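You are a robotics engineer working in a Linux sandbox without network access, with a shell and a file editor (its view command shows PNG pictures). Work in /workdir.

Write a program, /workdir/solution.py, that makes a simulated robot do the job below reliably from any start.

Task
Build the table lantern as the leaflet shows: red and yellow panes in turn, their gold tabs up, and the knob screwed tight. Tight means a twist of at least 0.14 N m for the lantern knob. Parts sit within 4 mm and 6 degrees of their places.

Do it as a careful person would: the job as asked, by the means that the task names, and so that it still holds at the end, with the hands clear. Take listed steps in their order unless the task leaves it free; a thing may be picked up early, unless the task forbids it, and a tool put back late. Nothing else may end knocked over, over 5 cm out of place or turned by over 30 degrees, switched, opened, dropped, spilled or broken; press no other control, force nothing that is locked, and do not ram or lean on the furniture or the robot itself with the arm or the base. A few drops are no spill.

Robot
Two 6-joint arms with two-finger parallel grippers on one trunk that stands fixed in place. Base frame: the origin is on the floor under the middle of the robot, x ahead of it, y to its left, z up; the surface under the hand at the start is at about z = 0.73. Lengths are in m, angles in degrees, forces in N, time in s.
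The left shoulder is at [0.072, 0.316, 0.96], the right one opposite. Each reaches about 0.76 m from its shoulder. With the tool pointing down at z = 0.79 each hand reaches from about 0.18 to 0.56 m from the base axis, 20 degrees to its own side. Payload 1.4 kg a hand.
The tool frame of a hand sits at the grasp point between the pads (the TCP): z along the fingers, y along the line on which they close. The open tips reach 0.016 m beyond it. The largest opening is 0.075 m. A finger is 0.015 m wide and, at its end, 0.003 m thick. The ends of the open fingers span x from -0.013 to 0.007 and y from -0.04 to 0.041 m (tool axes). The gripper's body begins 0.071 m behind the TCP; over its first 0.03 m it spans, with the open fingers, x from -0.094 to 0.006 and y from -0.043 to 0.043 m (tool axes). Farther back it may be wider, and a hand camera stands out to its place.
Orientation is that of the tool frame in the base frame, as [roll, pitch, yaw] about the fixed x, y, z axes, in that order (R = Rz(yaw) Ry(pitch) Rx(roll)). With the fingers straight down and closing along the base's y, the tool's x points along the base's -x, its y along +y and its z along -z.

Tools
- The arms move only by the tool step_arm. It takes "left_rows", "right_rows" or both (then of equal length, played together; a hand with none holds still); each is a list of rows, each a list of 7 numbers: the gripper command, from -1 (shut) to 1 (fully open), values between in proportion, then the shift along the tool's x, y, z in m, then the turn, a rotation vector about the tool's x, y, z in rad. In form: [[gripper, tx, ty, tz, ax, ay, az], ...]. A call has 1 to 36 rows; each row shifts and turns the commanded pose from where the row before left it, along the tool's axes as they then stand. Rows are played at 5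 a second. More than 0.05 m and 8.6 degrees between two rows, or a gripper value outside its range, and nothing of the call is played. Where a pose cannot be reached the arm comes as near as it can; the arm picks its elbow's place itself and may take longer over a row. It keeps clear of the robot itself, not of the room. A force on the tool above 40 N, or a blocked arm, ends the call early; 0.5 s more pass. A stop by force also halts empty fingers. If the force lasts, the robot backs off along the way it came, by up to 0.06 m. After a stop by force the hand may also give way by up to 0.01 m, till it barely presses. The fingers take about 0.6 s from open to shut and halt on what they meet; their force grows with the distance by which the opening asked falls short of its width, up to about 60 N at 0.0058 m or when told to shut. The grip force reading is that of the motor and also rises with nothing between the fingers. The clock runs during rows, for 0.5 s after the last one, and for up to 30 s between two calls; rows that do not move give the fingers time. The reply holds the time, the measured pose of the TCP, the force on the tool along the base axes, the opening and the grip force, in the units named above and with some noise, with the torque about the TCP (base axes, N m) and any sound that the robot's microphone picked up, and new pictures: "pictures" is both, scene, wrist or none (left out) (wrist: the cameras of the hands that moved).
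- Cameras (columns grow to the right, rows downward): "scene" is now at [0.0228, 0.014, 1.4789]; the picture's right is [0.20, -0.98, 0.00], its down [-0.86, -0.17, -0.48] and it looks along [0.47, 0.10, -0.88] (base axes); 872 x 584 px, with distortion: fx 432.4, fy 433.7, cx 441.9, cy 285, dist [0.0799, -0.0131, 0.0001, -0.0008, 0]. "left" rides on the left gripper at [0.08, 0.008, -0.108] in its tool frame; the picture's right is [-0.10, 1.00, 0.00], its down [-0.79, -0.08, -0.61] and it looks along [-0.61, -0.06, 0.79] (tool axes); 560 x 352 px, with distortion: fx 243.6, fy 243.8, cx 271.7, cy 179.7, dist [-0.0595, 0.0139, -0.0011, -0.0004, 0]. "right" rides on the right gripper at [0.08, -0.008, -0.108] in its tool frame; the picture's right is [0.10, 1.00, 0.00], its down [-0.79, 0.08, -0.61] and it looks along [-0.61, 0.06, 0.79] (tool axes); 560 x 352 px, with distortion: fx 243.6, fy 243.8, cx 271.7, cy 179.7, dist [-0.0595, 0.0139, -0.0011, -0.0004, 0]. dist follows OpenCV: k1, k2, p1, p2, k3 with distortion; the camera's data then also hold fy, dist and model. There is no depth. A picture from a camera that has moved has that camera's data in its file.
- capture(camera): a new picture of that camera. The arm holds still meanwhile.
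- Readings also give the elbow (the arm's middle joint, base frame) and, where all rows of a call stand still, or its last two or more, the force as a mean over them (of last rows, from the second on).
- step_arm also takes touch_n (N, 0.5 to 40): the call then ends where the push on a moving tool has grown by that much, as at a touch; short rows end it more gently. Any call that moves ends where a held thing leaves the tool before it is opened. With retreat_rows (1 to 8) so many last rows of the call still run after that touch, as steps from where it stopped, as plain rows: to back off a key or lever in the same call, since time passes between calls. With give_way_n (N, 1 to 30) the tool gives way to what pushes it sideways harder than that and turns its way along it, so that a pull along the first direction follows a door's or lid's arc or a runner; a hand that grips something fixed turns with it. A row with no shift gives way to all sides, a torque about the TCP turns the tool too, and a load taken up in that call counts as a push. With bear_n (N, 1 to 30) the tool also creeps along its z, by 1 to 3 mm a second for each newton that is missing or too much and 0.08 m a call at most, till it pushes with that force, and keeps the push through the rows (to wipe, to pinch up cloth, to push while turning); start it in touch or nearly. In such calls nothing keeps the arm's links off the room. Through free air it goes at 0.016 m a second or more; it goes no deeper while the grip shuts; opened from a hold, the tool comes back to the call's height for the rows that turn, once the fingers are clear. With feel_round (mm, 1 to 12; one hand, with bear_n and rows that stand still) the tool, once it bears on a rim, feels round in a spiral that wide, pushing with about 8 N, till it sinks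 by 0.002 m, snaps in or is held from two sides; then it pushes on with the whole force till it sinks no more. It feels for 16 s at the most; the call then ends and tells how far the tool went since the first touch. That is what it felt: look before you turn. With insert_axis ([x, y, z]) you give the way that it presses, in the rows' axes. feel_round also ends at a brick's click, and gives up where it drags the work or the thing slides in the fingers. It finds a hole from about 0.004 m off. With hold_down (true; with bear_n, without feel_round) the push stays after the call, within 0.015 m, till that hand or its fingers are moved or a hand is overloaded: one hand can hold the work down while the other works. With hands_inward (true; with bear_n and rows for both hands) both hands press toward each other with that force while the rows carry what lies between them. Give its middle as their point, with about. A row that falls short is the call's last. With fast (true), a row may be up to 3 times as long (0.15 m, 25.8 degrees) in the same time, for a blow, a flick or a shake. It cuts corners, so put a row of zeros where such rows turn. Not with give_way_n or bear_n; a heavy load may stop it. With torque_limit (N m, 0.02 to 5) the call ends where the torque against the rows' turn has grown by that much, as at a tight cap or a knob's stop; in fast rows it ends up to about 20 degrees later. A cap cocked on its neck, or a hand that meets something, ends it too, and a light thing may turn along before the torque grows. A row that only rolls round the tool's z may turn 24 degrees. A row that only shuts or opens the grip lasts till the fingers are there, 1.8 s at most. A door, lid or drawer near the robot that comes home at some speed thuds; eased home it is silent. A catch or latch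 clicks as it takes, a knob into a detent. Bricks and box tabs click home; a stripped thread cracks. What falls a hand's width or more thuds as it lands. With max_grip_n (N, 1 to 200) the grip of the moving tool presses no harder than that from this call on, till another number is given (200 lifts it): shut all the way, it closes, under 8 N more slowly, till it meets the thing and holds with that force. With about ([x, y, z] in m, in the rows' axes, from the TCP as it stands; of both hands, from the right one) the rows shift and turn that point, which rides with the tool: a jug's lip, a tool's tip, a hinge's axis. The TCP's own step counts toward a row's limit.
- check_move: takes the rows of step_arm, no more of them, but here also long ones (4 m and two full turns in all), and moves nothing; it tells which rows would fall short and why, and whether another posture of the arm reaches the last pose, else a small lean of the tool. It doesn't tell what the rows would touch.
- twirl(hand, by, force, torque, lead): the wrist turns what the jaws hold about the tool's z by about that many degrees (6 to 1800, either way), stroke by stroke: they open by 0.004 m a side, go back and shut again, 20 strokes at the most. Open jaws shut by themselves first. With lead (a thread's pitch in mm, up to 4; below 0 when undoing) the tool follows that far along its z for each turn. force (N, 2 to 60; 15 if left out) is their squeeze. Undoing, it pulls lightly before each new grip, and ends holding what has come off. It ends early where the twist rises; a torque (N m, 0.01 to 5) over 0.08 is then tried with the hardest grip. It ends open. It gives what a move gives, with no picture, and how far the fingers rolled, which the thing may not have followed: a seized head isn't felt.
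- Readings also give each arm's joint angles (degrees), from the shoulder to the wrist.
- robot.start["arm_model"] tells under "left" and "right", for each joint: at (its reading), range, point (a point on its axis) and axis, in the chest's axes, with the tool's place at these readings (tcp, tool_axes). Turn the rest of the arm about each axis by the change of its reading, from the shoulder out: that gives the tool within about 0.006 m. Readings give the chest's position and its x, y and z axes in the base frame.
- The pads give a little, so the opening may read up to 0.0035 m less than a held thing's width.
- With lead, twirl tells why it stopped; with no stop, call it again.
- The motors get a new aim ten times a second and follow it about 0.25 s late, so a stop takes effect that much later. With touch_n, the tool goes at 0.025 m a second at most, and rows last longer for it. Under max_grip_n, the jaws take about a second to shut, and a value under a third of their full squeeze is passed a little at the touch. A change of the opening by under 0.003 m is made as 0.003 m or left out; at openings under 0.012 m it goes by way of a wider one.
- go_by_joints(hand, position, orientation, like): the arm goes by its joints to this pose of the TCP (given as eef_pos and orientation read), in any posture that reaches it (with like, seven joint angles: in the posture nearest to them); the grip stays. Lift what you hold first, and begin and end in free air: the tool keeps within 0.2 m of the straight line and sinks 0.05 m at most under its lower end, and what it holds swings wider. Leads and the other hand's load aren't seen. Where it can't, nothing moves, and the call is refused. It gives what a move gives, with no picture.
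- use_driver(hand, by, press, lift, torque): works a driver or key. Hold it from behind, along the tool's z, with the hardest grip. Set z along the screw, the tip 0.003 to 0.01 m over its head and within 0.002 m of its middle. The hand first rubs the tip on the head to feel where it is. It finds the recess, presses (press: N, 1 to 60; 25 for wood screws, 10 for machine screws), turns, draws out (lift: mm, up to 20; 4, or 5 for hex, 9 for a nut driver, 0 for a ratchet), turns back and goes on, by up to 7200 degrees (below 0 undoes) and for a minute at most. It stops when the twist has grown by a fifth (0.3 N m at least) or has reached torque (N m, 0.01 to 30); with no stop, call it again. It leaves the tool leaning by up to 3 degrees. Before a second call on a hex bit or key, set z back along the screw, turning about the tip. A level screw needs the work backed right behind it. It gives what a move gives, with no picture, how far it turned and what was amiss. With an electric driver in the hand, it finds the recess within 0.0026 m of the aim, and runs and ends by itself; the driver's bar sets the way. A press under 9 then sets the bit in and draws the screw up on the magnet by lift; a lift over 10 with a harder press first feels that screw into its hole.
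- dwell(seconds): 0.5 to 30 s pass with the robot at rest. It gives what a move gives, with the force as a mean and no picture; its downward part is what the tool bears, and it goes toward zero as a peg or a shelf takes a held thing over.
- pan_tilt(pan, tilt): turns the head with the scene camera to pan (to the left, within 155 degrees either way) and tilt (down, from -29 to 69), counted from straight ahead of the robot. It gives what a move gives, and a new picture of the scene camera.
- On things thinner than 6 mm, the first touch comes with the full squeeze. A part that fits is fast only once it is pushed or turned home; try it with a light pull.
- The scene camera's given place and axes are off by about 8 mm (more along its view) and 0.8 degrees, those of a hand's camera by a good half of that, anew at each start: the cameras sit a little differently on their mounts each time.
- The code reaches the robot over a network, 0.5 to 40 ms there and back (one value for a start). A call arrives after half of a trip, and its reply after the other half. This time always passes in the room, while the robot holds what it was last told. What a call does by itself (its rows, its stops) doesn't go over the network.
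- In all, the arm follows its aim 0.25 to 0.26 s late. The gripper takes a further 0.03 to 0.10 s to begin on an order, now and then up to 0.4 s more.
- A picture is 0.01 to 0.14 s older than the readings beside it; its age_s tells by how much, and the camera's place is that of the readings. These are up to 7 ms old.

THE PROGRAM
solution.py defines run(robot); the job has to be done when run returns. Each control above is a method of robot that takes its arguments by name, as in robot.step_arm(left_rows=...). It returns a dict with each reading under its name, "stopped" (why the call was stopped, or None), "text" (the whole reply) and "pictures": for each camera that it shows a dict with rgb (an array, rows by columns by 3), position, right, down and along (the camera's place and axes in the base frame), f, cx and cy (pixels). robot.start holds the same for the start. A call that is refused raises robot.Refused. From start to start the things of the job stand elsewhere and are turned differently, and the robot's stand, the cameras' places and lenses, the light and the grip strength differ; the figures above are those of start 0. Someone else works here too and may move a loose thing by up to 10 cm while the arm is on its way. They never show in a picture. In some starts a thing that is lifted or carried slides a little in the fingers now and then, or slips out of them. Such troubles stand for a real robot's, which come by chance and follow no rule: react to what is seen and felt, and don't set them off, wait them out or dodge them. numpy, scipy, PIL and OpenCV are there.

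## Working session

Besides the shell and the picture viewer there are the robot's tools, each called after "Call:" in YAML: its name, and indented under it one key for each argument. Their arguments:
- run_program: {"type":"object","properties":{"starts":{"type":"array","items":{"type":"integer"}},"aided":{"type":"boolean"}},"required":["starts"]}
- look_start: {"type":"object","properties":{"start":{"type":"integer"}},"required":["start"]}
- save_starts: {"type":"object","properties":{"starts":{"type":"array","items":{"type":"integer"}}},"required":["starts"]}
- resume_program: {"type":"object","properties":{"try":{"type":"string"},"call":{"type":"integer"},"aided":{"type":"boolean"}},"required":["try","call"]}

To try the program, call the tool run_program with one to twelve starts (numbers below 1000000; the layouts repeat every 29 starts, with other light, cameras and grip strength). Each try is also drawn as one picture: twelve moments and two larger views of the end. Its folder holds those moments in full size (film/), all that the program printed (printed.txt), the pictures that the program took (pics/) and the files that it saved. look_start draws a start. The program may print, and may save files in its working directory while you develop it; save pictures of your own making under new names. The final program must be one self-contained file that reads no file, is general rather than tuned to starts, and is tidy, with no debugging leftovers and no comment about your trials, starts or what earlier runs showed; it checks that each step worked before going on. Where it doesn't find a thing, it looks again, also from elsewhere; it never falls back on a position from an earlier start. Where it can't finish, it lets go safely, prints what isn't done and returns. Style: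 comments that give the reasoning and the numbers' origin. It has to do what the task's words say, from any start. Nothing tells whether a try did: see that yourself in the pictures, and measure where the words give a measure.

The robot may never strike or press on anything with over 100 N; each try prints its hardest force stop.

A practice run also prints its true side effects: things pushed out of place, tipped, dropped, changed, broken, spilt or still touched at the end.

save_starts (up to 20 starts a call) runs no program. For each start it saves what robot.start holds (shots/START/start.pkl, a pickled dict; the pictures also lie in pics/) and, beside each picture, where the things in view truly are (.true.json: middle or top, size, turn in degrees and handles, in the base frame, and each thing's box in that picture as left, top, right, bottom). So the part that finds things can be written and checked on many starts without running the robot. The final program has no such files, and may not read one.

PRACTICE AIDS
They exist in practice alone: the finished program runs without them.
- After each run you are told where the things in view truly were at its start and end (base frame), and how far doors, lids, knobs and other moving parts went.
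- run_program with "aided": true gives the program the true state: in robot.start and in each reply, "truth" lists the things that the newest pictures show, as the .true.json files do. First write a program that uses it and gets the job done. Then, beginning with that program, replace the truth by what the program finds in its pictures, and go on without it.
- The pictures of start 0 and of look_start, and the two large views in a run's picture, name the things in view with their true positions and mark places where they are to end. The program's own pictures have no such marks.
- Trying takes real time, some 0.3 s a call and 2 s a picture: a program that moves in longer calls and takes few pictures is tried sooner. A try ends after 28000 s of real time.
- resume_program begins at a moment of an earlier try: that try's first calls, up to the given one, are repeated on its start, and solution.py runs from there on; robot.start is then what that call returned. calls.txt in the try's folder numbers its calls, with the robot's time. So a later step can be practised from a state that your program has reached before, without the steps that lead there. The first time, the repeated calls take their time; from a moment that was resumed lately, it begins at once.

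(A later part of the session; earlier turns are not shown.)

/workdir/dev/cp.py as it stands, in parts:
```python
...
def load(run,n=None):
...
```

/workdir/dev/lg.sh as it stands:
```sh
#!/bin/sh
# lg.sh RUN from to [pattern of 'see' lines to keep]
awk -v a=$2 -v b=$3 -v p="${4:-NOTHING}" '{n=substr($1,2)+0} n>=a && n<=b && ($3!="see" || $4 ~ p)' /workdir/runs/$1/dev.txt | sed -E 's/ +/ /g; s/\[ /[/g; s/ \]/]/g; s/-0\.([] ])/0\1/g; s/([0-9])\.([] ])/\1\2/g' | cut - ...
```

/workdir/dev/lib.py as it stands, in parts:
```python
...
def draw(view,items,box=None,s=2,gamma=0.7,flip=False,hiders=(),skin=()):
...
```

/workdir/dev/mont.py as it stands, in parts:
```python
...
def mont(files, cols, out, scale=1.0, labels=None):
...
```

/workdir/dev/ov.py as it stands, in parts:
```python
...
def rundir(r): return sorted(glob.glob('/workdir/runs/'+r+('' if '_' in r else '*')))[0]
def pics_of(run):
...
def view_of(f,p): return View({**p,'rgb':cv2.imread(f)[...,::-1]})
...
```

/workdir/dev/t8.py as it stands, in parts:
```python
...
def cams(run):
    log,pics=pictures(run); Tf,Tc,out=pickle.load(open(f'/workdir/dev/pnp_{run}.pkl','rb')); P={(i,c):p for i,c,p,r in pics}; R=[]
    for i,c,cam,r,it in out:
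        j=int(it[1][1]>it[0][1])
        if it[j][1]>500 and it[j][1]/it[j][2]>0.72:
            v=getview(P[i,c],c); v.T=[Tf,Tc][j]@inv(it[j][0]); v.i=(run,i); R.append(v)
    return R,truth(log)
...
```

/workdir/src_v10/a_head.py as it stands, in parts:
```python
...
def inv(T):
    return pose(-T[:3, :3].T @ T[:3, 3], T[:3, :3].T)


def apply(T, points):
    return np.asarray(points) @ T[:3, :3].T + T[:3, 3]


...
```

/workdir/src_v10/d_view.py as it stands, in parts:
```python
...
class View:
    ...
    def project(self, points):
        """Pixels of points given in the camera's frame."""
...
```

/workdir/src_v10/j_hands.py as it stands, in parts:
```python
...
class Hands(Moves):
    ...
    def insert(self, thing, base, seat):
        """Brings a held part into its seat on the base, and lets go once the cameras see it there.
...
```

Call:
run_program:
  starts: [145,146,147,148,149,150,151,152,153,154,155,156]

```text
start 145: the program ran to its end; ended at 1370 s after 768 calls; force stops 0; side effects: none; picture: runs/042_start145/film.png
truly, at the start (base frame, m): lantern foot middle [0.391, 0.089, 0.75], turned -84.0 degrees; battery candle middle [0.603, -0.191, 0.777], turned -112.0 degrees; lantern post middle [0.378, 0.34, 0.82], turned -180.0 degrees; lantern post middle [0.433, 0.34, 0.82], turned -180.0 degrees; lantern post middle [0.488, 0.34, 0.82], turned -180.0 degrees; lantern post middle [0.379, 0.286, 0.82], turned -180.0 degrees; lantern post middle [0.434, 0.286, 0.82], turned -180.0 degrees; lantern post middle [0.489, 0.287, 0.82], turned -180.0 degrees; fish pane middle [0.365, 0.531, 0.82], turned -116.0 degrees; blossom pane middle [0.407, 0.511, 0.82], turned -116.0 degrees; fish pane middle [0.497, 0.467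, 0.82], turned -116.0 degrees; blossom pane middle [0.455, 0.488, 0.82], turned -116.0 degrees; fish pane middle [0.542, 0.445, 0.82], turned -116.0 degrees; blossom pane middle [0.587, 0.424, 0.82], turned -116.0 degrees; crown frame middle [0.366, -0.203, 0.736], turned -74.0 degrees; lantern roof middle [0.659, -0.37, 0.779], turned 109.0 degrees
truly, at the end (base frame, m): lantern foot middle [0.391, 0.089, 0.75], turned -84.0 degrees; battery candle middle [0.392, 0.089, 0.803], turned -76.0 degrees; lantern post middle [0.399, 0.004, 0.827], turned 123.0 degrees; lantern post middle [0.322, 0.039, 0.827], turned 125.0 degrees; lantern post middle [0.313, 0.124, 0.827], turned 141.0 degrees; lantern post middle [0.46, 0.138, 0.827], turned 157.0 degrees; lantern post middle [0.383, 0.173, 0.827], turned 156.0 degrees; fish pane middle [0.422, 0.155, 0.832], turned 155.0 degrees; blossom pane middle [0.36, 0.022, 0.832], turned 155.0 degrees; blossom pane middle [0.349, 0.149, 0.832], turned -145.0 degrees; fish pane middle [0.318, 0.082, 0.832], turned -85.0 degrees; blossom pane middle [0.464, 0.095, 0.832], turned -85.0 degrees; crown frame middle [0.391, 0.089, 0.891], turned -25.0 degrees; lantern roof middle [0.391, 0.089, 0.938], turned 154.0 degrees; lantern knob middle [0.391, 0.089, 0.993], turned -131.0 degrees; post holder middle [0.433, 0.313, 0.746], turned -90.0 degrees
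The lantern is built and its knob is tight.

start 146: the program ran to its end; ended at 1430 s after 786 calls; force stops 0; side effects: none; picture: runs/042_start146/film.png
truly, at the start (base frame, m): lantern foot middle [0.413, 0.037, 0.75], turned -176.0 degrees; battery candle middle [0.532, -0.124, 0.777], turned -70.0 degrees; lantern post middle [0.364, 0.253, 0.82], turned 176.0 degrees; lantern post middle [0.419, 0.249, 0.82], turned 176.0 degrees; lantern post middle [0.474, 0.245, 0.82], turned 176.0 degrees; lantern post middle [0.36, 0.199, 0.82], turned 176.0 degrees; lantern post middle [0.415, 0.195, 0.82], turned 176.0 degrees; lantern post middle [0.47, 0.191, 0.82], turned 176.0 degrees; fish pane middle [0.391, 0.371, 0.82], turned -87.0 degrees; blossom pane middle [0.438, 0.373, 0.82], turned -87.0 degrees; fish pane middle [0.538, 0.377, 0.82], turned -87.0 degrees; blossom pane middle [0.491, 0.375, 0.82], turned -87.0 degrees; fish pane middle [0.588, 0.379, 0.82], turned -87.0 degrees; blossom pane middle [0.638, 0.382, 0.82], turned -87.0 degrees; crown frame middle [0.297, -0.201, 0.736], turned -80.0 degrees; lantern roof middle [0.525, -0.309, 0.779], turned -82.0 degrees
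truly, at the end (base frame, m): lantern foot middle [0.413, 0.037, 0.75], turned -176.0 degrees; lantern post middle [0.461, -0.034, 0.827], turned 135.0 degrees; lantern post middle [0.376, -0.04, 0.827], turned 125.0 degrees; lantern post middle [0.328, 0.031, 0.827], turned 123.0 degrees; lantern post middle [0.498, 0.043, 0.827], turned 169.0 degrees; lantern post middle [0.45, 0.113, 0.827], turned 171.0 degrees; lantern post middle [0.365, 0.107, 0.827], turned 154.0 degrees; fish pane middle [0.352, -0.005, 0.832], turned 123.0 degrees; blossom pane middle [0.475, 0.077, 0.832], turned 123.0 degrees; fish pane middle [0.408, 0.11, 0.832], turned -176.0 degrees; blossom pane middle [0.347, 0.07, 0.832], turned -116.0 degrees; crown frame middle [0.413, 0.037, 0.891], turned -116.0 degrees; lantern roof middle [0.413, 0.037, 0.938], turned -58.0 degrees; lantern knob middle [0.413, 0.037, 0.993], turned -133.0 degrees; post holder middle [0.417, 0.222, 0.746], turned -94.0 degrees; pane rack middle [0.515, 0.376, 0.75], turned -87.0 degrees
The lantern is built and its knob is tight.

start 147: the program ran to its end; ended at 1382 s after 771 calls; force stops 0; side effects: none; picture: runs/042_start147/film.png
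truly, at the start (base frame, m): lantern foot middle [0.443, 0.037, 0.75], turned 86.0 degrees; battery candle middle [0.602, -0.032, 0.777], turned 11.0 degrees; lantern post middle [0.416, 0.273, 0.82], turned 176.0 degrees; lantern post middle [0.471, 0.27, 0.82], turned 176.0 degrees; lantern post middle [0.526, 0.266, 0.82], turned 176.0 degrees; lantern post middle [0.412, 0.219, 0.82], turned 176.0 degrees; lantern post middle [0.467, 0.216, 0.82], turned 176.0 degrees; lantern post middle [0.522, 0.212, 0.82], turned 176.0 degrees; fish pane middle [0.438, 0.407, 0.82], turned -101.0 degrees; blossom pane middle [0.484, 0.398, 0.82], turned -101.0 degrees; fish pane middle [0.582, 0.379, 0.82], turned -101.0 degrees; blossom pane middle [0.536, 0.388, 0.82], turned -101.0 degrees; fish pane middle [0.631, 0.369, 0.82], turned -101.0 degrees; blossom pane middle [0.68, 0.359, 0.82], turned -101.0 degrees; crown frame middle [0.36, -0.215, 0.736], turned -78.0 degrees; lantern roof middle [0.528, -0.325, 0.779], turned -111.0 degrees
truly, at the end (base frame, m): lantern foot middle [0.42, 0.055, 0.75], turned 110.0 degrees; lantern post middle [0.504, 0.04, 0.827], turned 154.0 degrees; lantern post middle [0.475, 0.12, 0.827], turned 155.0 degrees; lantern post middle [0.392, 0.135, 0.827], turned 154.0 degrees; lantern post middle [0.366, -0.01, 0.827], turned 137.0 degrees; lantern post middle [0.337, 0.07, 0.827], turned 140.0 degrees; fish pane middle [0.435, 0.128, 0.832], turned 169.0 degrees; blossom pane middle [0.406, -0.017, 0.832], turned 169.0 degrees; fish pane middle [0.476, 0.007, 0.832], turned -131.0 degrees; fish pane middle [0.351, 0.03, 0.832], turned -71.0 degrees; blossom pane middle [0.365, 0.104, 0.832], turned -131.0 degrees; crown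 frame middle [0.42, 0.055, 0.891], turned -11.0 degrees; lantern roof middle [0.42, 0.055, 0.938], turned -72.0 degrees; lantern knob middle [0.42, 0.055, 0.993], turned -72.0 degrees
Trouble: the left arm fell short
The lantern is built and its knob is tight.

start 148: the program ran to its end; ended at 1490 s after 769 calls; force stops 0; side effects: none; picture: runs/042_start148/film.png
truly, at the start (base frame, m): lantern foot middle [0.357, 0.025, 0.75], turned -89.0 degrees; battery candle middle [0.522, -0.155, 0.777], turned 117.0 degrees; lantern post middle [0.308, 0.234, 0.82], turned -180.0 degrees; lantern post middle [0.363, 0.234, 0.82], turned -180.0 degrees; lantern post middle [0.418, 0.234, 0.82], turned -180.0 degrees; lantern post middle [0.308, 0.18, 0.82], turned -180.0 degrees; lantern post middle [0.363, 0.18, 0.82], turned -180.0 degrees; lantern post middle [0.418, 0.18, 0.82], turned -180.0 degrees; fish pane middle [0.337, 0.453, 0.82], turned -111.0 degrees; blossom pane middle [0.381, 0.436, 0.82], turned -111.0 degrees; fish pane middle [0.475, 0.4, 0.82], turned -111.0 degrees; blossom pane middle [0.43, 0.417, 0.82], turned -111.0 degrees; fish pane middle [0.521, 0.382, 0.82], turned -111.0 degrees; blossom pane middle [0.568, 0.364, 0.82], turned -111.0 degrees; crown frame middle [0.306, -0.209, 0.736], turned -84.0 degrees; lantern roof middle [0.453, -0.398, 0.779], turned -68.0 degrees
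truly, at the end (base frame, m): lantern foot middle [0.357, 0.025, 0.75], turned -89.0 degrees; battery candle middle [0.357, 0.026, 0.803], turned 147.0 degrees; lantern post middle [0.43, 0.068, 0.827], turned 168.0 degrees; lantern post middle [0.356, 0.11, 0.827], turned 164.0 degrees; lantern post middle [0.358, -0.06, 0.827], turned 89.0 degrees; lantern post middle [0.283, -0.018, 0.827], turned 136.0 degrees; lantern post middle [0.282, 0.067, 0.827], turned 134.0 degrees; fish pane middle [0.393, -0.039, 0.832], turned -150.0 degrees; blossom pane middle [0.319, -0.038, 0.832], turned 150.0 degrees; fish pane middle [0.393, 0.089, 0.832], turned 150.0 degrees; blossom pane middle [0.319, 0.089, 0.832], turned -150.0 degrees; fish pane middle [0.283, 0.026, 0.832], turned 90.0 degrees; blossom pane middle [0.43, 0.026, 0.832], turned -90.0 degrees; crown frame middle [0.357, 0.025, 0.891], turned -150.0 degrees; lantern roof middle [0.357, 0.025, 0.938], turned 29.0 degrees; lantern knob middle [0.357, 0.025, 0.993], turned 158.0 degrees
The lantern is built and its knob is tight.

start 149: the program ran to its end; ended at 1400 s after 767 calls; force stops 0; side effects: none; picture: runs/042_start149/film.png
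truly, at the start (base frame, m): lantern foot middle [0.422, -0.053, 0.75], turned -103.0 degrees; battery candle middle [0.608, -0.144, 0.777], turned -145.0 degrees; lantern post middle [0.441, 0.175, 0.82], turned -180.0 degrees; lantern post middle [0.496, 0.175, 0.82], turned -180.0 degrees; lantern post middle [0.551, 0.175, 0.82], turned -180.0 degrees; lantern post middle [0.441, 0.121, 0.82], turned -180.0 degrees; lantern post middle [0.496, 0.121, 0.82], turned -180.0 degrees; lantern post middle [0.551, 0.121, 0.82], turned -180.0 degrees; fish pane middle [0.275, 0.291, 0.82], turned -75.0 degrees; blossom pane middle [0.321, 0.303, 0.82], turned -75.0 degrees; fish pane middle [0.418, 0.328, 0.82], turned -75.0 degrees; blossom pane middle [0.372, 0.317, 0.82], turned -75.0 degrees; fish pane middle [0.466, 0.341, 0.82], turned -75.0 degrees; blossom pane middle [0.514, 0.353, 0.82], turned -75.0 degrees; crown frame middle [0.359, -0.342, 0.736], turned -79.0 degrees; lantern roof middle [0.595, -0.422, 0.779], turned -63.0 degrees
truly, at the end (base frame, m): lantern foot middle [0.371, -0.026, 0.75], turned -79.0 degrees; battery candle middle [0.372, -0.026, 0.803], turned -120.0 degrees; lantern post middle [0.451, -0.055, 0.827], turned 145.0 degrees; lantern post middle [0.436, 0.029, 0.827], turned 159.0 degrees; lantern post middle [0.356, 0.057, 0.827], turned 148.0 degrees; lantern post middle [0.306, -0.081, 0.827], turned 144.0 degrees; lantern post middle [0.291, 0.002, 0.827], turned 146.0 degrees; fish pane middle [0.324, 0.03, 0.832], turned -140.0 degrees; blossom pane middle [0.397, 0.043, 0.832], turned -21.0 degrees; fish pane middle [0.444, -0.014, 0.832], turned -80.0 degrees; blossom pane middle [0.299, -0.039, 0.832], turned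 -80.0 degrees; fish pane middle [0.345, -0.095, 0.832], turned -21.0 degrees; crown frame middle [0.371, -0.026, 0.891], turned -80.0 degrees; lantern roof middle [0.371, -0.026, 0.938], turned -22.0 degrees; lantern knob middle [0.371, -0.026, 0.993], turned -82.0 degrees; pane rack middle [0.395, 0.322, 0.75], turned -75.0 degrees
The lantern is built and its knob is tight.

start 150: the program ran to its end; ended at 1348 s after 748 calls; force stops 0; side effects: none; picture: runs/042_start150/film.png
truly, at the start (base frame, m): lantern foot middle [0.375, 0.04, 0.75], turned -82.0 degrees; battery candle middle [0.536, -0.015, 0.777], turned -67.0 degrees; lantern post middle [0.266, 0.262, 0.82], turned 177.0 degrees; lantern post middle [0.321, 0.259, 0.82], turned 177.0 degrees; lantern post middle [0.375, 0.255, 0.82], turned 177.0 degrees; lantern post middle [0.262, 0.208, 0.82], turned 177.0 degrees; lantern post middle [0.317, 0.205, 0.82], turned 177.0 degrees; lantern post middle [0.372, 0.201, 0.82], turned 177.0 degrees; fish pane middle [0.259, 0.415, 0.82], turned -103.0 degrees; blossom pane middle [0.305, 0.405, 0.82], turned -103.0 degrees; fish pane middle [0.402, 0.382, 0.82], turned -103.0 degrees; blossom pane middle [0.356, 0.393, 0.82], turned -103.0 degrees; fish pane middle [0.451, 0.37, 0.82], turned -103.0 degrees; blossom pane middle [0.499, 0.359, 0.82], turned -103.0 degrees; crown frame middle [0.313, -0.282, 0.736], turned 111.0 degrees; lantern roof middle [0.573, -0.397, 0.779], turned 78.0 degrees
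truly, at the end (base frame, m): lantern foot middle [0.375, 0.04, 0.75], turned -82.0 degrees; battery candle middle [0.375, 0.04, 0.803], turned -45.0 degrees; lantern post middle [0.442, 0.092, 0.827], turned -172.0 degrees; lantern post middle [0.364, 0.124, 0.827], turned 142.0 degrees; lantern post middle [0.387, -0.045, 0.827], turned 81.0 degrees; lantern post middle [0.308, -0.012, 0.827], turned -172.0 degrees; lantern post middle [0.297, 0.072, 0.827], turned 143.0 degrees; blossom pane middle [0.448, 0.049, 0.832], turned -83.0 degrees; fish pane middle [0.405, 0.107, 0.832], turned 157.0 degrees; blossom pane middle [0.346, -0.028, 0.832], turned 157.0 degrees; fish pane middle [0.302, 0.031, 0.832], turned 97.0 degrees; blossom pane middle [0.331, 0.099, 0.832], turned -143.0 degrees; crown frame middle [0.375, 0.04, 0.891], turned 37.0 degrees; lantern roof middle [0.375, 0.04, 0.938], turned 156.0 degrees; lantern knob middle [0.375, 0.04, 0.993], turned -68.0 degrees; pane rack middle [0.379, 0.387, 0.75], turned -103.0 degrees
The lantern is built and its knob is tight.

start 151: the program ran to its end; ended at 1676 s after 797 calls; force stops 0; side effects: none; picture: runs/042_start151/film.png
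truly, at the start (base frame, m): lantern foot middle [0.354, 0.145, 0.75], turned -93.0 degrees; battery candle middle [0.341, -0.259, 0.777], turned -143.0 degrees; lantern post middle [0.188, 0.377, 0.82], turned 172.0 degrees; lantern post middle [0.242, 0.37, 0.82], turned 172.0 degrees; lantern post middle [0.297, 0.362, 0.82], turned 172.0 degrees; lantern post middle [0.18, 0.324, 0.82], turned 172.0 degrees; lantern post middle [0.235, 0.316, 0.82], turned 172.0 degrees; lantern post middle [0.289, 0.308, 0.82], turned 172.0 degrees; fish pane middle [0.196, 0.467, 0.82], turned -71.0 degrees; blossom pane middle [0.24, 0.483, 0.82], turned -71.0 degrees; fish pane middle [0.335, 0.516, 0.82], turned -71.0 degrees; blossom pane middle [0.29, 0.5, 0.82], turned -71.0 degrees; fish pane middle [0.382, 0.532, 0.82], turned -71.0 degrees; blossom pane middle [0.429, 0.548, 0.82], turned -71.0 degrees; crown frame middle [0.26, -0.11, 0.736], turned -170.0 degrees; lantern roof middle [0.618, -0.225, 0.779], turned 127.0 degrees
truly, at the end (base frame, m): lantern foot middle [0.354, 0.145, 0.75], turned -93.0 degrees; lantern post middle [0.43, 0.184, 0.827], turned -138.0 degrees; lantern post middle [0.359, 0.23, 0.827], turned 42.0 degrees; lantern post middle [0.283, 0.191, 0.827], turned 132.0 degrees; lantern post middle [0.35, 0.06, 0.827], turned 44.0 degrees; lantern post middle [0.279, 0.106, 0.827], turned 29.0 degrees; blossom pane middle [0.388, 0.08, 0.832], turned -154.0 degrees; fish pane middle [0.313, 0.084, 0.832], turned 146.0 degrees; blossom pane middle [0.395, 0.207, 0.832], turned 146.0 degrees; fish pane middle [0.321, 0.211, 0.832], turned -154.0 degrees; blossom pane middle [0.281, 0.15, 0.832], turned -94.0 degrees; crown frame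 middle [0.355, 0.145, 0.891], turned -33.0 degrees; lantern roof middle [0.355, 0.145, 0.938], turned -155.0 degrees; lantern knob middle [0.355, 0.145, 0.993], turned 123.0 degrees; post holder middle [0.238, 0.343, 0.746], turned -98.0 degrees; pane rack middle [0.312, 0.508, 0.75], turned -71.0 degrees
Trouble: the left arm fell short
Trouble: the roof is not where it was
The lantern is built and its knob is tight.

start 152: the program ran to its end; ended at 1351 s after 691 calls; force stops 0; side effects: none; picture: runs/042_start152/film.png
truly, at the start (base frame, m): lantern foot middle [0.42, 0.028, 0.75], turned -10.0 degrees; battery candle middle [0.555, -0.167, 0.777], turned -110.0 degrees; lantern post middle [0.251, 0.27, 0.82], turned -174.0 degrees; lantern post middle [0.306, 0.275, 0.82], turned -175.0 degrees; lantern post middle [0.361, 0.28, 0.82], turned -175.0 degrees; lantern post middle [0.256, 0.216, 0.82], turned -175.0 degrees; lantern post middle [0.311, 0.221, 0.82], turned -175.0 degrees; lantern post middle [0.366, 0.226, 0.82], turned -175.0 degrees; fish pane middle [0.263, 0.369, 0.82], turned -65.0 degrees; blossom pane middle [0.305, 0.389, 0.82], turned -65.0 degrees; fish pane middle [0.396, 0.432, 0.82], turned -65.0 degrees; blossom pane middle [0.353, 0.412, 0.82], turned -65.0 degrees; fish pane middle [0.441, 0.453, 0.82], turned -65.0 degrees; blossom pane middle [0.486, 0.474, 0.82], turned -65.0 degrees; crown frame middle [0.304, -0.252, 0.736], turned -84.0 degrees; lantern roof middle [0.643, -0.341, 0.779], turned 171.0 degrees
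truly, at the end (base frame, m): lantern foot middle [0.42, 0.028, 0.75], turned -10.0 degrees; lantern post middle [0.391, 0.108, 0.827], turned 166.0 degrees; lantern post middle [0.364, -0.037, 0.827], turned 95.0 degrees; lantern post middle [0.336, 0.043, 0.827], turned 155.0 degrees; blossom pane middle [0.35, 0.003, 0.832], turned -71.0 degrees; fish pane middle [0.362, 0.075, 0.832], turned -130.0 degrees; crown frame middle [0.419, 0.028, 0.891], turned -130.0 degrees; lantern roof middle [0.42, 0.028, 0.938], turned -131.0 degrees; lantern knob middle [0.261, -0.427, 0.742], turned 40.0 degrees; pane rack middle [0.375, 0.422, 0.75], turned -65.0 degrees; post holder middle [0.308, 0.248, 0.746], turned -84.0 degrees
Trouble: the knob slipped out of the fingers
Trouble: the knob is nowhere to be seen
Trouble: the knob is nowhere to be seen
Trouble: the knob is not where it was
Trouble: the knob does not show from near
Giving up: a step failed five times
Not done: fit 1 x knob, screw the knob tight

start 153: the program ran to its end; ended at 1401 s after 773 calls; force stops 0; side effects: none; picture: runs/042_start153/film.png
truly, at the start (base frame, m): lantern foot middle [0.47, 0.096, 0.75], turned -83.0 degrees; battery candle middle [0.627, 0.125, 0.777], turned -52.0 degrees; lantern post middle [0.408, 0.322, 0.82], turned 177.0 degrees; lantern post middle [0.463, 0.318, 0.82], turned 177.0 degrees; lantern post middle [0.518, 0.315, 0.82], turned 177.0 degrees; lantern post middle [0.405, 0.268, 0.82], turned 177.0 degrees; lantern post middle [0.46, 0.264, 0.82], turned 177.0 degrees; lantern post middle [0.515, 0.261, 0.82], turned 177.0 degrees; fish pane middle [0.37, 0.425, 0.82], turned -84.0 degrees; blossom pane middle [0.417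, 0.43, 0.82], turned -84.0 degrees; fish pane middle [0.517, 0.44, 0.82], turned -84.0 degrees; blossom pane middle [0.47, 0.435, 0.82], turned -84.0 degrees; fish pane middle [0.566, 0.445, 0.82], turned -84.0 degrees; blossom pane middle [0.616, 0.45, 0.82], turned -84.0 degrees; crown frame middle [0.443, -0.195, 0.736], turned -98.0 degrees; lantern roof middle [0.716, -0.336, 0.779], turned -138.0 degrees
truly, at the end (base frame, m): lantern foot middle [0.439, 0.091, 0.75], turned -95.0 degrees; battery candle middle [0.44, 0.09, 0.803], turned -73.0 degrees; lantern post middle [0.517, 0.126, 0.827], turned 145.0 degrees; lantern post middle [0.447, 0.176, 0.827], turned 164.0 degrees; lantern post middle [0.37, 0.14, 0.827], turned 143.0 degrees; lantern post middle [0.431, 0.006, 0.827], turned 142.0 degrees; lantern post middle [0.362, 0.056, 0.827], turned 141.0 degrees; fish pane middle [0.482, 0.151, 0.832], turned 144.0 degrees; blossom pane middle [0.396, 0.032, 0.832], turned 144.0 degrees; fish pane middle [0.366, 0.098, 0.832], turned -96.0 degrees; blossom pane middle [0.409, 0.158, 0.832], turned -156.0 degrees; crown frame middle [0.439, 0.091, 0.891], turned -96.0 degrees; lantern roof middle [0.439, 0.091, 0.938], turned -97.0 degrees; lantern knob middle [0.439, 0.091, 0.993], turned -142.0 degrees; pane rack middle [0.493, 0.437, 0.75], turned -84.0 degrees; post holder middle [0.461, 0.292, 0.746], turned -93.0 degrees
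The lantern is built and its knob is tight.

start 154: the program ran to its end; ended at 1393 s after 769 calls; force stops 0; side effects: none; picture: runs/042_start154/film.png
truly, at the start (base frame, m): lantern foot middle [0.406, 0.008, 0.75], turned 177.0 degrees; battery candle middle [0.595, 0.115, 0.777], turned -77.0 degrees; lantern post middle [0.335, 0.208, 0.82], turned 178.0 degrees; lantern post middle [0.39, 0.206, 0.82], turned 178.0 degrees; lantern post middle [0.445, 0.204, 0.82], turned 178.0 degrees; lantern post middle [0.333, 0.154, 0.82], turned 178.0 degrees; lantern post middle [0.388, 0.152, 0.82], turned 178.0 degrees; lantern post middle [0.443, 0.15, 0.82], turned 178.0 degrees; fish pane middle [0.476, 0.312, 0.82], turned -87.0 degrees; blossom pane middle [0.523, 0.314, 0.82], turned -87.0 degrees; fish pane middle [0.623, 0.318, 0.82], turned -87.0 degrees; blossom pane middle [0.576, 0.316, 0.82], turned -87.0 degrees; fish pane middle [0.673, 0.321, 0.82], turned -87.0 degrees; blossom pane middle [0.723, 0.323, 0.82], turned -87.0 degrees; crown frame middle [0.396, -0.248, 0.736], turned -77.0 degrees; lantern roof middle [0.58, -0.323, 0.779], turned -87.0 degrees
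truly, at the end (base frame, m): lantern foot middle [0.372, 0.014, 0.75], turned 165.0 degrees; battery candle middle [0.373, 0.013, 0.803], turned -77.0 degrees; lantern post middle [0.433, 0.073, 0.827], turned 165.0 degrees; lantern post middle [0.351, 0.096, 0.827], turned 166.0 degrees; lantern post middle [0.312, -0.046, 0.827], turned 133.0 degrees; lantern post middle [0.29, 0.036, 0.827], turned 154.0 degrees; fish pane middle [0.393, 0.084, 0.832], turned -16.0 degrees; blossom pane middle [0.444, 0.032, 0.832], turned -76.0 degrees; fish pane middle [0.424, -0.039, 0.832], turned -136.0 degrees; blossom pane middle [0.353, -0.058, 0.832], turned 164.0 degrees; fish pane middle [0.301, -0.003, 0.832], turned -76.0 degrees; blossom pane middle [0.321, 0.066, 0.832], turned -136.0 degrees; crown frame middle [0.372, 0.013, 0.891], turned -16.0 degrees; lantern roof middle [0.372, 0.013, 0.938], turned -17.0 degrees; lantern knob middle [0.372, 0.013, 0.993], turned -136.0 degrees
The lantern is built and its knob is tight.

start 155: the program ran to its end; ended at 1373 s after 793 calls; force stops 0; side effects: none; picture: runs/042_start155/film.png
truly, at the start (base frame, m): lantern foot middle [0.411, 0.085, 0.75], turned -95.0 degrees; battery candle middle [0.593, 0.191, 0.777], turned -85.0 degrees; lantern post middle [0.338, 0.33, 0.82], turned 175.0 degrees; lantern post middle [0.393, 0.325, 0.82], turned 175.0 degrees; lantern post middle [0.448, 0.321, 0.82], turned 175.0 degrees; lantern post middle [0.334, 0.276, 0.82], turned 175.0 degrees; lantern post middle [0.388, 0.272, 0.82], turned 175.0 degrees; lantern post middle [0.443, 0.267, 0.82], turned 175.0 degrees; fish pane middle [0.396, 0.434, 0.82], turned -74.0 degrees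; blossom pane middle [0.441, 0.447, 0.82], turned -74.0 degrees; fish pane middle [0.538, 0.474, 0.82], turned -74.0 degrees; blossom pane middle [0.492, 0.461, 0.82], turned -74.0 degrees; fish pane middle [0.586, 0.487, 0.82], turned -74.0 degrees; blossom pane middle [0.634, 0.501, 0.82], turned -74.0 degrees; crown frame middle [0.375, -0.177, 0.736], turned -87.0 degrees; lantern roof middle [0.556, -0.308, 0.779], turned -106.0 degrees
truly, at the end (base frame, m): lantern foot middle [0.411, 0.085, 0.75], turned -95.0 degrees; battery candle middle [0.411, 0.085, 0.803], turned -121.0 degrees; lantern post middle [0.489, 0.12, 0.827], turned 116.0 degrees; lantern post middle [0.42, 0.169, 0.827], turned 146.0 degrees; lantern post middle [0.342, 0.134, 0.827], turned 129.0 degrees; lantern post middle [0.404, 0.0, 0.827], turned 126.0 degrees; lantern post middle [0.334, 0.049, 0.827], turned 126.0 degrees; fish pane middle [0.454, 0.145, 0.832], turned 144.0 degrees; blossom pane middle [0.369, 0.025, 0.832], turned 144.0 degrees; fish pane middle [0.338, 0.093, 0.832], turned -96.0 degrees; blossom pane middle [0.381, 0.152, 0.832], turned -156.0 degrees; crown frame middle [0.411, 0.085, 0.891], turned -96.0 degrees; lantern roof middle [0.411, 0.085, 0.938], turned -97.0 degrees; lantern knob middle [0.411, 0.085, 0.993], turned -148.0 degrees; post holder middle [0.39, 0.299, 0.746], turned -95.0 degrees
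The lantern is built and its knob is tight.

start 156: the program ran to its end; ended at 1349 s after 739 calls; force stops 0; side effects: none; picture: runs/042_start156/film.png
truly, at the start (base frame, m): lantern foot middle [0.316, 0.022, 0.75], turned -176.0 degrees; lantern post middle [0.317, 0.233, 0.82], turned 177.0 degrees; lantern post middle [0.372, 0.231, 0.82], turned 177.0 degrees; lantern post middle [0.427, 0.228, 0.82], turned 177.0 degrees; lantern post middle [0.315, 0.179, 0.82], turned 177.0 degrees; lantern post middle [0.37, 0.177, 0.82], turned 177.0 degrees; lantern post middle [0.425, 0.174, 0.82], turned 177.0 degrees; fish pane middle [0.268, 0.391, 0.82], turned -97.0 degrees; blossom pane middle [0.315, 0.385, 0.82], turned -97.0 degrees; fish pane middle [0.415, 0.372, 0.82], turned -97.0 degrees; blossom pane middle [0.368, 0.378, 0.82], turned -97.0 degrees; fish pane middle [0.464, 0.366, 0.82], turned -97.0 degrees; blossom pane middle [0.514, 0.359, 0.82], turned -97.0 degrees; crown frame middle [0.385, -0.258, 0.736], turned -92.0 degrees; lantern roof middle [0.532, -0.406, 0.779], turned -66.0 degrees; lantern knob middle [0.285, -0.407, 0.744], turned 45.0 degrees
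truly, at the end (base frame, m): lantern foot middle [0.316, 0.022, 0.75], turned -176.0 degrees; lantern post middle [0.364, -0.049, 0.827], turned 167.0 degrees; lantern post middle [0.279, -0.055, 0.827], turned 137.0 degrees; lantern post middle [0.231, 0.015, 0.827], turned 124.0 degrees; lantern post middle [0.401, 0.028, 0.827], turned 123.0 degrees; lantern post middle [0.353, 0.098, 0.827], turned 154.0 degrees; lantern post middle [0.268, 0.092, 0.827], turned 124.0 degrees; fish pane middle [0.255, -0.02, 0.832], turned 124.0 degrees; blossom pane middle [0.378, 0.062, 0.832], turned 123.0 degrees; fish pane middle [0.312, 0.095, 0.832], turned -176.0 degrees; blossom pane middle [0.249, 0.053, 0.832], turned -117.0 degrees; crown frame middle [0.316, 0.022, 0.891], turned -56.0 degrees; lantern roof middle [0.316, 0.022, 0.938], turned 2.0 degrees; lantern knob middle [0.316, 0.022, 0.993], turned -132.0 degrees; pane rack middle [0.391, 0.375, 0.75], turned -97.0 degrees; post holder middle [0.371, 0.204, 0.746], turned -93.0 degrees
The lantern is built and its knob is tight.
```

```bash
cd /workdir/dev; grep -n "CHECKPOINT\|TROUBLE" ../runs/042_start152/dev.txt | tail -14; n=$(grep CHECKPOINT ../runs/042_start152/dev.txt | tail -2 | head -1 | awk '{print $4}'); W=170 ./lg.sh 042_start152 $n 2000 knob | head -120; grep -n "knob" ../runs/042_start152/dev.txt | head -12 | cut -c1-170
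```

```text
732:[335 574s] CHECKPOINT 335 cpu 179
804:[370 638s] CHECKPOINT 370 cpu 198
878:[408 706s] CHECKPOINT 408 cpu 217
940:[447 776s] CHECKPOINT 447 cpu 235
1003:[483 843s] CHECKPOINT 483 cpu 255
1066:[523 907s] CHECKPOINT 523 cpu 269
1087:[528 918s] CHECKPOINT 528 cpu 271
1141:[563 976s] CHECKPOINT 563 cpu 291
1163:[578 1012s] TROUBLE in take the knob slipped out of the fingers
1285:[617 1130s] TROUBLE in add_one the knob is nowhere to be seen
1407:[655 1250s] TROUBLE in add_one the knob is nowhere to be seen
1456:[673 1308s] TROUBLE in take the knob is not where it was
1502:[688 1343s] TROUBLE in add_one the knob does not show from near
1503:[688 1343s] CHECKPOINT 688 cpu 394
[563 976s] < insert None rel [0.5 0.7 0 -0.1 -0.2 0.1]
[563 976s] CHECKPOINT 563 cpu 291
[563 976s] > add_one [knob]
[564 976s] > peer [255.2 -440.2 744]
[564 976s] > watch right [255.2 -440.2 744] 0.9599 None
[567 989s] < watch True q [-14 3 123 63 22 104] d 0.28
[568 989s] see knob True r#568 0.86/153 d [0 0 0 0 0 0.1] 
[568 989s] > find . right knob
[568 989s] < find True [234.7 -439.2 744] yaw 176.4 tilt 90.0
[568 989s] > watch left [418.7 24.7 1012.5] 0.4363 -2.284 . []
[569 995s] < watch True q [-33 -7 84 61 9 9] d 0.28
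[569 995s] > take knob plan(right w28)
[572 1003s] see knob True r#572 0.81/167 d [-0.1 0.5 0 0 0 0] 
[573 1004s] line to [250.7 -439.5 775.1] miss [0.3 0.1 0.1 -0.2 -0.1 -0.1] F [0 -1 1] w 0.0 gap 49.8
[574 1004s] see knob True r#574 0.80/170 r#574 0.83/167 d [0.2 0.2 0 0 0 0] 
[575 1006s] line to [250.9 -439.4 750.1] miss [0.8 -0.4 0.1 -0.1 0 0] F [-4 0 2] w 0.0 gap 49.8
[575 1006s] settle [-0.8 0.4 -0.1] -> [-0.8 0.4 -0.1] max 0.8 in 0
[577 1009s] shut 30 gap 27.0
[578 1012s] STOPPED step_arm stopped in row 8 (right hand): the held thing left the tool; the commanded pose is now the measured one
[578 1012s] TROUBLE in take the knob slipped out of the fingers
[578 1012s] > take_stock None
[578 1012s] > withdraw
[579 1013s] > park left
[582 1020s] > park right
[584 1025s] > find . scene knob
[584 1025s] < find False [232.8 -438.3 775.5] yaw -30.9 tilt 90.3
[584 1025s] > find . scene knob
[584 1025s] < find False [232.8 -438.3 775.5] yaw -30.9 tilt 90.3
[584 1025s] > add_one [knob]
[585 1025s] > find . scene knob
[585 1025s] < find False [232.8 -438.3 775.5] yaw -30.9 tilt 90.3
[585 1025s] > peer [269.1 -479.4 730]
[585 1025s] > watch right [269.1 -479.4 730] 0.9599 None
[587 1036s] < watch True q [-20 2 127 50 23 81] d 0.28
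[588 1036s] > find . right knob
[588 1036s] < find False [232.8 -438.3 775.5] yaw -30.9 tilt 90.3
[588 1036s] > peer [268.4 -279.4 730]
[588 1036s] > watch right [268.4 -279.4 730] 0.9599 None
[589 1040s] < watch True q [30 -3 132 58 21 102] d 0.29
[590 1040s] > find . right knob
[590 1040s] < find False [232.8 -438.3 775.5] yaw -30.9 tilt 90.3
[590 1040s] > peer [469.1 -478.7 730]
[590 1040s] > watch right [469.1 -478.7 730] 0.9599 None
[591 1046s] < watch True q [-11 36 80 61 23 74] d 0.28
[592 1046s] > find . right knob
[592 1046s] < find False [232.8 -438.3 775.5] yaw -30.9 tilt 90.3
[592 1046s] > peer [468.4 -278.7 730]
[592 1046s] > watch right [468.4 -278.7 730] 0.9599 None
[593 1051s] < watch True q [6 25 95 49 5 17] d 0.28
[594 1051s] > find . right knob
[594 1051s] < find False [232.8 -438.3 775.5] yaw -30.9 tilt 90.3
[594 1051s] > peer [267.7 -79.4 730]
[594 1051s] > watch right [267.7 -79.4 730] 0.9599 None
[595 1059s] < watch True q [53 12 113 54 12 78] d 0.28
[596 1059s] > find . right knob
[596 1059s] < find False [232.8 -438.3 775.5] yaw -30.9 tilt 90.3
[596 1059s] > peer [467.7 -78.7 730]
[596 1059s] > watch right [467.7 -78.7 730] 0.9599 None
[597 1070s] < watch True q [21 29 91 46 -17 -56] d 0.28
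[598 1070s] > find . right knob
[598 1070s] < find False [232.8 -438.3 775.5] yaw -30.9 tilt 90.3
[598 1070s] > peer [669.1 -478 730]
[598 1070s] > watch right [669.1 -478 730] 0.9599 None
[599 1078s] < watch True q [-7 57 51 47 20 29] d 0.28
[600 1078s] > find . right knob
[600 1078s] < find False [232.8 -438.3 775.5] yaw -30.9 tilt 90.3
[600 1078s] > peer [668.4 -278 730]
[600 1078s] > watch right [668.4 -278 730] 0.9599 None
[601 1083s] < watch True q [2 60 39 60 -4 -16] d 0.28
[602 1083s] > find . right knob
[602 1083s] < find False [232.8 -438.3 775.5] yaw -30.9 tilt 90.3
[602 1083s] > peer [267.1 120.6 730]
[602 1083s] > watch left [267.1 120.6 730] 0.9599 None
[604 1094s] < watch True q [-33 4 122 57 12 102] d 0.28
[605 1094s] > find . left knob
[605 1094s] < find False [232.8 -438.3 775.5] yaw -30.9 tilt 90.3
[605 1094s] > peer [667.7 -78 730]
[605 1094s] > watch right [667.7 -78 730] 0.9599 None
[606 1097s] < watch True q [16 56 51 45 -15 -30] d 0.28
[607 1097s] > find . right knob
[607 1097s] < find False [232.8 -438.3 775.5] yaw -30.9 tilt 90.3
[607 1097s] > peer [467 121.3 730]
[607 1097s] > watch left [467 121.3 730] 0.9599 None
[608 1105s] < watch True q [-12 39 75 67 22 94] d 0.28
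[609 1105s] > find . left knob
[609 1105s] < find False [232.8 -438.3 775.5] yaw -30.9 tilt 90.3
[609 1105s] > peer [667 122 730]
[609 1105s] > watch left [667 122 730] 0.9599 None
[610 1115s] < watch True q [-20 61 28 70 -7 -19] d 0.33
[611 1115s] > find . left knob
[611 1115s] < find False [232.8 -438.3 775.5] yaw -30.9 tilt 90.3
[611 1115s] > peer [266.4 320.6 730]
[611 1115s] > watch left [266.4 320.6 730] 0.9599 None
[612 1122s] < watch True q [-16 -3 131 58 -21 -107] d 0.28
[613 1122s] > find . left knob
[613 1122s] < find False [232.8 -438.3 775.5] yaw -30.9 tilt 90.3
[613 1122s] > peer [466.4 321.3 730]
[613 1122s] > watch left [466.4 321.3 730] 0.9599 None
[614 1126s] < watch True q [0 27 92 52 -8 -44] d 0.28
[615 1126s] > find . left knob
[615 1126s] < find False [232.8 -438.3 775.5] yaw -30.9 tilt 90.3
[615 1126s] > peer [666.4 322 730]
[615 1126s] > watch left [666.4 322 730] 0.9599 None
[616 1130s] < watch True q [-1 59 40 59 -6 -14] d 0.28
[617 1130s] > find . left knob
[617 1130s] < find False [232.8 -438.3 775.5] yaw -30.9 tilt 90.3
[617 1130s] TROUBLE in add_one the knob is nowhere to be seen
[617 1130s] > take_stock None
[617 1130s] > withdraw
[618 1132s] > park right
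[620 1140s] > park left
[622 1147s] > find . scene knob
[622 1147s] < find False [232.8 -438.3 775.5] yaw -30.9 tilt 90.3
[622 1147s] > find . scene knob
[622 1147s] < find False [232.8 -438.3 775.5] yaw -30.9 tilt 90.3
[622 1147s] > add_one [knob]
[623 1147s] > find . scene knob
[623 1147s] < find False [232.8 -438.3 775.5] yaw -30.9 tilt 90.3
[623 1147s] > peer [269.1 -479.4 730]
[623 1147s] > watch right [269.1 -479.4 730] 0.9599 None
33:[5 10s]   > find . scene knob
85:[14 72s]        see knob True r#14 0.93/63 d [ 0.1 -0.1 -0.   0.   0.   0.3] 
93:[17 84s]        see knob True r#17 0.86/155 d [ 0.   0.2  0.  -0.  -0.   0. ] 
94:[17 84s] > find . right knob
117:[18 84s]        see knob True s#18 0.90/107 d [-0.4 -0.4  0.  -0.  -0.   0.1] 
251:[90 198s]        see knob True s#90 0.99/50 d [-0.  -0.  -0.   0.  -0.   0.1] 
323:[124 247s]        see knob True s#124 0.88/107 d [-0.  -0.1  0.  -0.  -0.  -0. ] 
396:[158 300s]        see knob True s#158 0.90/107 d [-0.  -0.1  0.  -0.  -0.   0. ] 
738:[336 574s]        see knob True s#336 0.88/107 d [-0. -0.  0. -0. -0. -0.] 
812:[371 638s]        see knob True s#371 0.91/107 d [-0. -0. -0. -0. -0.  0.] 
1093:[529 918s]        see knob True s#529 0.90/106 d [-0. -0.  0. -0. -0.  0.] 
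1142:[563 976s] > add_one [knob]
```

View /workdir/runs/042_start152/film.png

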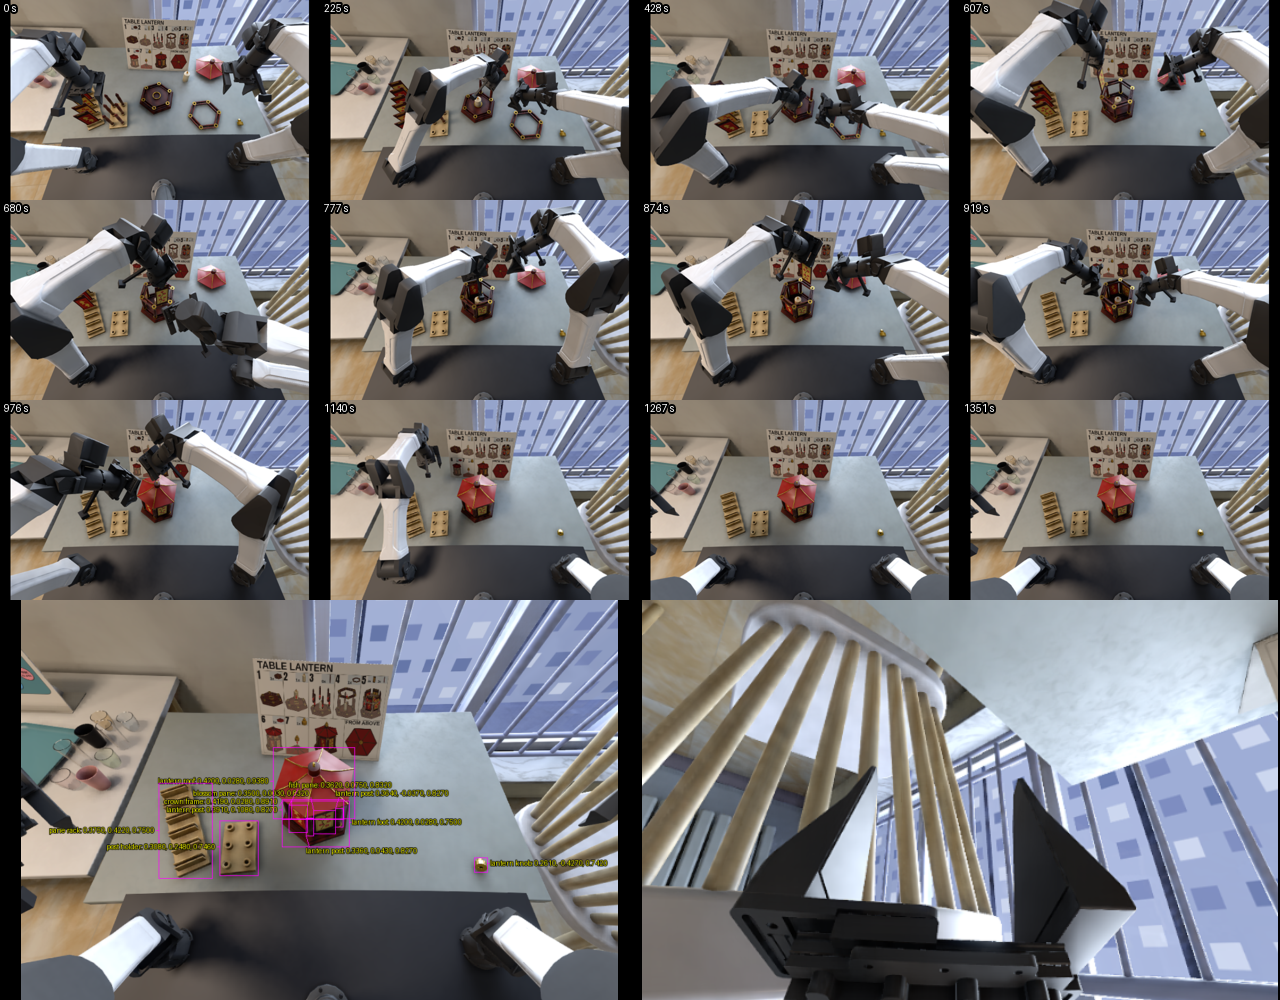

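```bash
cd /workdir/dev; export OMP_NUM_THREADS=1 OPENBLAS_NUM_THREADS=1; W=150 ./lg.sh 042_start152 655 700 knob | grep -v "park\|withdraw" | head -60; ls ../runs/042_start152/pics | tail -12; cat playback.py; cat ov.py | head -40
```

```text
[655 1250s] > find . left knob
[655 1250s] < find False [232.8 -438.3 775.5] yaw -30.9 tilt 90.3
[655 1250s] TROUBLE in add_one the knob is nowhere to be seen
[655 1250s] > take_stock None
[660 1267s] > find . scene knob
[660 1267s] < find False [232.8 -438.3 775.5] yaw -30.9 tilt 90.3
[660 1267s] > find . scene knob
[660 1267s] < find False [232.8 -438.3 775.5] yaw -30.9 tilt 90.3
[660 1267s] > add_one [knob]
[661 1267s] > find . scene knob
[661 1267s] < find False [232.8 -438.3 775.5] yaw -30.9 tilt 90.3
[661 1267s] > peer [269.1 -479.4 730]
[661 1267s] > watch right [269.1 -479.4 730] 0.9599 None
[662 1277s] < watch True q [-20 2 127 50 22 80] d 0.28
[663 1277s] > find . right knob
[663 1277s] < find False [232.8 -438.3 775.5] yaw -30.9 tilt 90.3
[663 1277s] > peer [268.4 -279.4 730]
[663 1277s] > watch right [268.4 -279.4 730] 0.9599 None
[664 1281s] < watch True q [30 -3 132 58 21 102] d 0.28
[665 1281s] > find . right knob
[665 1281s] < find False [232.8 -438.3 775.5] yaw -30.9 tilt 90.3
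[665 1281s] > peer [469.1 -478.7 730]
[665 1281s] > watch right [469.1 -478.7 730] 0.9599 None
[666 1286s] < watch True q [-11 37 79 60 23 74] d 0.28
[667 1286s] > find . right knob
[667 1286s] < find True [254.3 -429.7 744] yaw -7.1 tilt 90.0
[667 1286s] > peer [233.9 -428.2 744]
[667 1286s] > watch right [233.9 -428.2 744] 0.9599 None
[668 1290s] < watch True q [-12 -2 128 63 22 105] d 0.28
[669 1290s] see knob None r#669 0.43/164 r#669 0.43/164 d [0 0 0 0 0 0] 
[669 1290s] > find . right knob
[669 1290s] < find True [241.3 -430.9 744] yaw -178.0 tilt 90.0
[669 1290s] > watch left [418.8 24.8 1012.5] 0.4363 -2.286 . []
[670 1300s] < watch True q [-33 -7 85 61 9 10] d 0.28
[670 1300s] > take knob plan(right w28)
[673 1308s] see knob False r#673 0.25/192 r#673 0.24/194 d [0 0 0 0 0 0] 
[673 1308s] TROUBLE in take the knob is not where it was
[673 1308s] > take_stock knob
[678 1319s] see knob None s#678 0.44/105 s#678 0.46/107 d [0 0 0 0 0 0] 
[678 1319s] > find . scene knob
[678 1319s] < find False [241.3 -430.9 744] yaw -178.0 tilt 90.0
[678 1319s] > find . scene knob
[678 1319s] < find False [241.3 -430.9 744] yaw -178.0 tilt 90.0
[678 1319s] > add_one [knob]
[679 1319s] > find . scene knob
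[679 1319s] < find False [241.3 -430.9 744] yaw -178.0 tilt 90.0
[679 1319s] > peer [269.1 -479.4 730]
[679 1319s] > watch right [269.1 -479.4 730] 0.9599 None
[681 1330s] < watch True q [-20 2 127 50 23 81] d 0.28
[682 1330s] > find . right knob
[682 1330s] < find False [241.3 -430.9 744] yaw -178.0 tilt 90.0
[682 1330s] > peer [268.4 -279.4 730]
[682 1330s] > watch right [268.4 -279.4 730] 0.9599 None
[683 1334s] < watch True q [30 -3 131 59 22 102] d 0.28
[684 1334s] > find . right knob
[684 1334s] < find False [241.3 -430.9 744] yaw -178.0 tilt 90.0
[684 1334s] > peer [469.1 -478.7 730]
[684 1334s] > watch right [469.1 -478.7 730] 0.9599 None
[685 1339s] < watch True q [-11 37 79 61 23 74] d 0.29
[686 1339s] > find . right knob
710_scene.json
710_scene.png
711_scene.json
711_scene.png
714_right.json
714_right.png
716_right.json
716_right.png
718_right.json
718_right.png
720_right.json
720_right.png
# a robot that answers from the log of a run
import pickle,glob,os,cv2
class Playback:
    class Refused(Exception): pass
    def __init__(s,run,n=0):
        s.run='/workdir/runs/'+run; log=pickle.load(open(s.run+'/log.pkl','rb')); s.start=log[0][2]; s.n=n
        s.by={r['_n']:(name,r) for name,kw,r in log[1:]}; s.file={}
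        files=sorted(glob.glob(s.run+'/pics/*.png'),key=lambda f:int(os.path.basename(f).split('_')[0]))
        for c in('left','right','scene'):
            ns=[n for n,(name,r) in sorted(s.by.items()) if c in r['pictures']]
            for n,f in zip(ns[::-1],[f for f in files if f.endswith('_%s.png'%c)][::-1]): s.file[n]=f
    def reply(s,n):
        name,r=s.by[n]
        return {**r,'pictures':{c:{**p,'rgb':cv2.imread(s.file[n])[...,::-1].copy()} for c,p in r['pictures'].items()}}
    def __getattr__(s,name):
        if name.startswith('_'): raise AttributeError(name)
        def call(**kw):
            s.n+=1
            assert s.by[s.n][0]==name,('diverged',s.n,name,s.by[s.n][0])
            return s.reply(s.n)
        return call
# overlay of the observations of a run: python3 dev/ov.py RUN N... -> view/ov.png  (S=scale, RAW=1 no overlay, PRE=1 forecasts, C=cols)
import sys; sys.path.insert(0,'/workdir/dev')
from lib import *
def rundir(r): return sorted(glob.glob('/workdir/runs/'+r+('' if '_' in r else '*')))[0]
def pics_of(run):
    log=pickle.load(open(run+'/log.pkl','rb')); files=sorted(glob.glob(run+'/pics/*.png'),key=lambda f:int(os.path.basename(f).split('_')[0]))
    out={}
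    byc={c:[f for f in files if f.endswith('_'+c+'.png') and not os.path.basename(f).startswith('000')] for c in ('left','right','scene')}
    seq={c:[] for c in byc}
    for name,kw,r in log[1:]:
        for c,p in (r.get('pictures') or {}).items(): seq[c].append((r.get('_n'),p))
    for c in byc:
        for (n,p),f in zip(seq[c][::-1],byc[c][::-1]): out[n]=(f,p)
    return out
def view_of(f,p): return View({**p,'rgb':cv2.imread(f)[...,::-1]})
if __name__=='__main__':
    run=rundir(sys.argv[1]); P=pics_of(run); obs=pickle.load(open(run+'/obs.pkl','rb'))
    ims=[]; s=float(os.environ.get('S',1.5))
    for n in map(int,sys.argv[2:]):
        v=view_of(*P[n]); last={}
        for o in obs:
            if o['n']==n and (len(o['names'])==1 and not o['finding'] or os.environ.get('ALL')):
                for nm,rel in zip(o['names'],o['rel']): last[nm]=o['T0' if os.environ.get('PRE') else 'T']@rel
        items=[] if os.environ.get('RAW') else [(KINDS[k.rstrip('0123456789')].shape,T) for k,T in last.items()]
        box=eval(os.environ.get('BOX','None'))
        ims.append(draw(v,items,box=box,s=s,flip='scene' not in P[n][0]))
    mont(ims,int(os.environ.get('C',2 if len(ims)>1 else 1)),'/workdir/view/ov.png',labels=sys.argv[2:])
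```

```bash
cd /workdir/dev; export OMP_NUM_THREADS=1 OPENBLAS_NUM_THREADS=1; cat > kz.py <<'EOF'
import sys; sys.path.insert(0,'/workdir/dev')
from ov import *
run=rundir(sys.argv[1]); P=pics_of(run); obs=pickle.load(open(run+'/obs.pkl','rb')); W=np.array(eval(sys.argv[2])); ims=[]
for n in map(int,sys.argv[3:]):
    v=view_of(*P[n]); cams=[o['camT'] for o in obs if o['n']==n]
    c=v.project(apply(inv(cams[-1] if cams else v.read),W[None]))[0]; r=22 if 'scene' in P[n][0] else 36
    ims.append(draw(v,[],box=(c[0]-r,c[1]-r,c[0]+r,c[1]+r),s=300/(2*r),flip='scene' not in P[n][0]))
mont(ims,4,'/workdir/view/ov.png',labels=sys.argv[3:])
EOF
python3 kz.py 042_start152 "[0.255,-0.43,0.742]" 568 574 584 588 590 592 669 673
```

```text
(no output)
```

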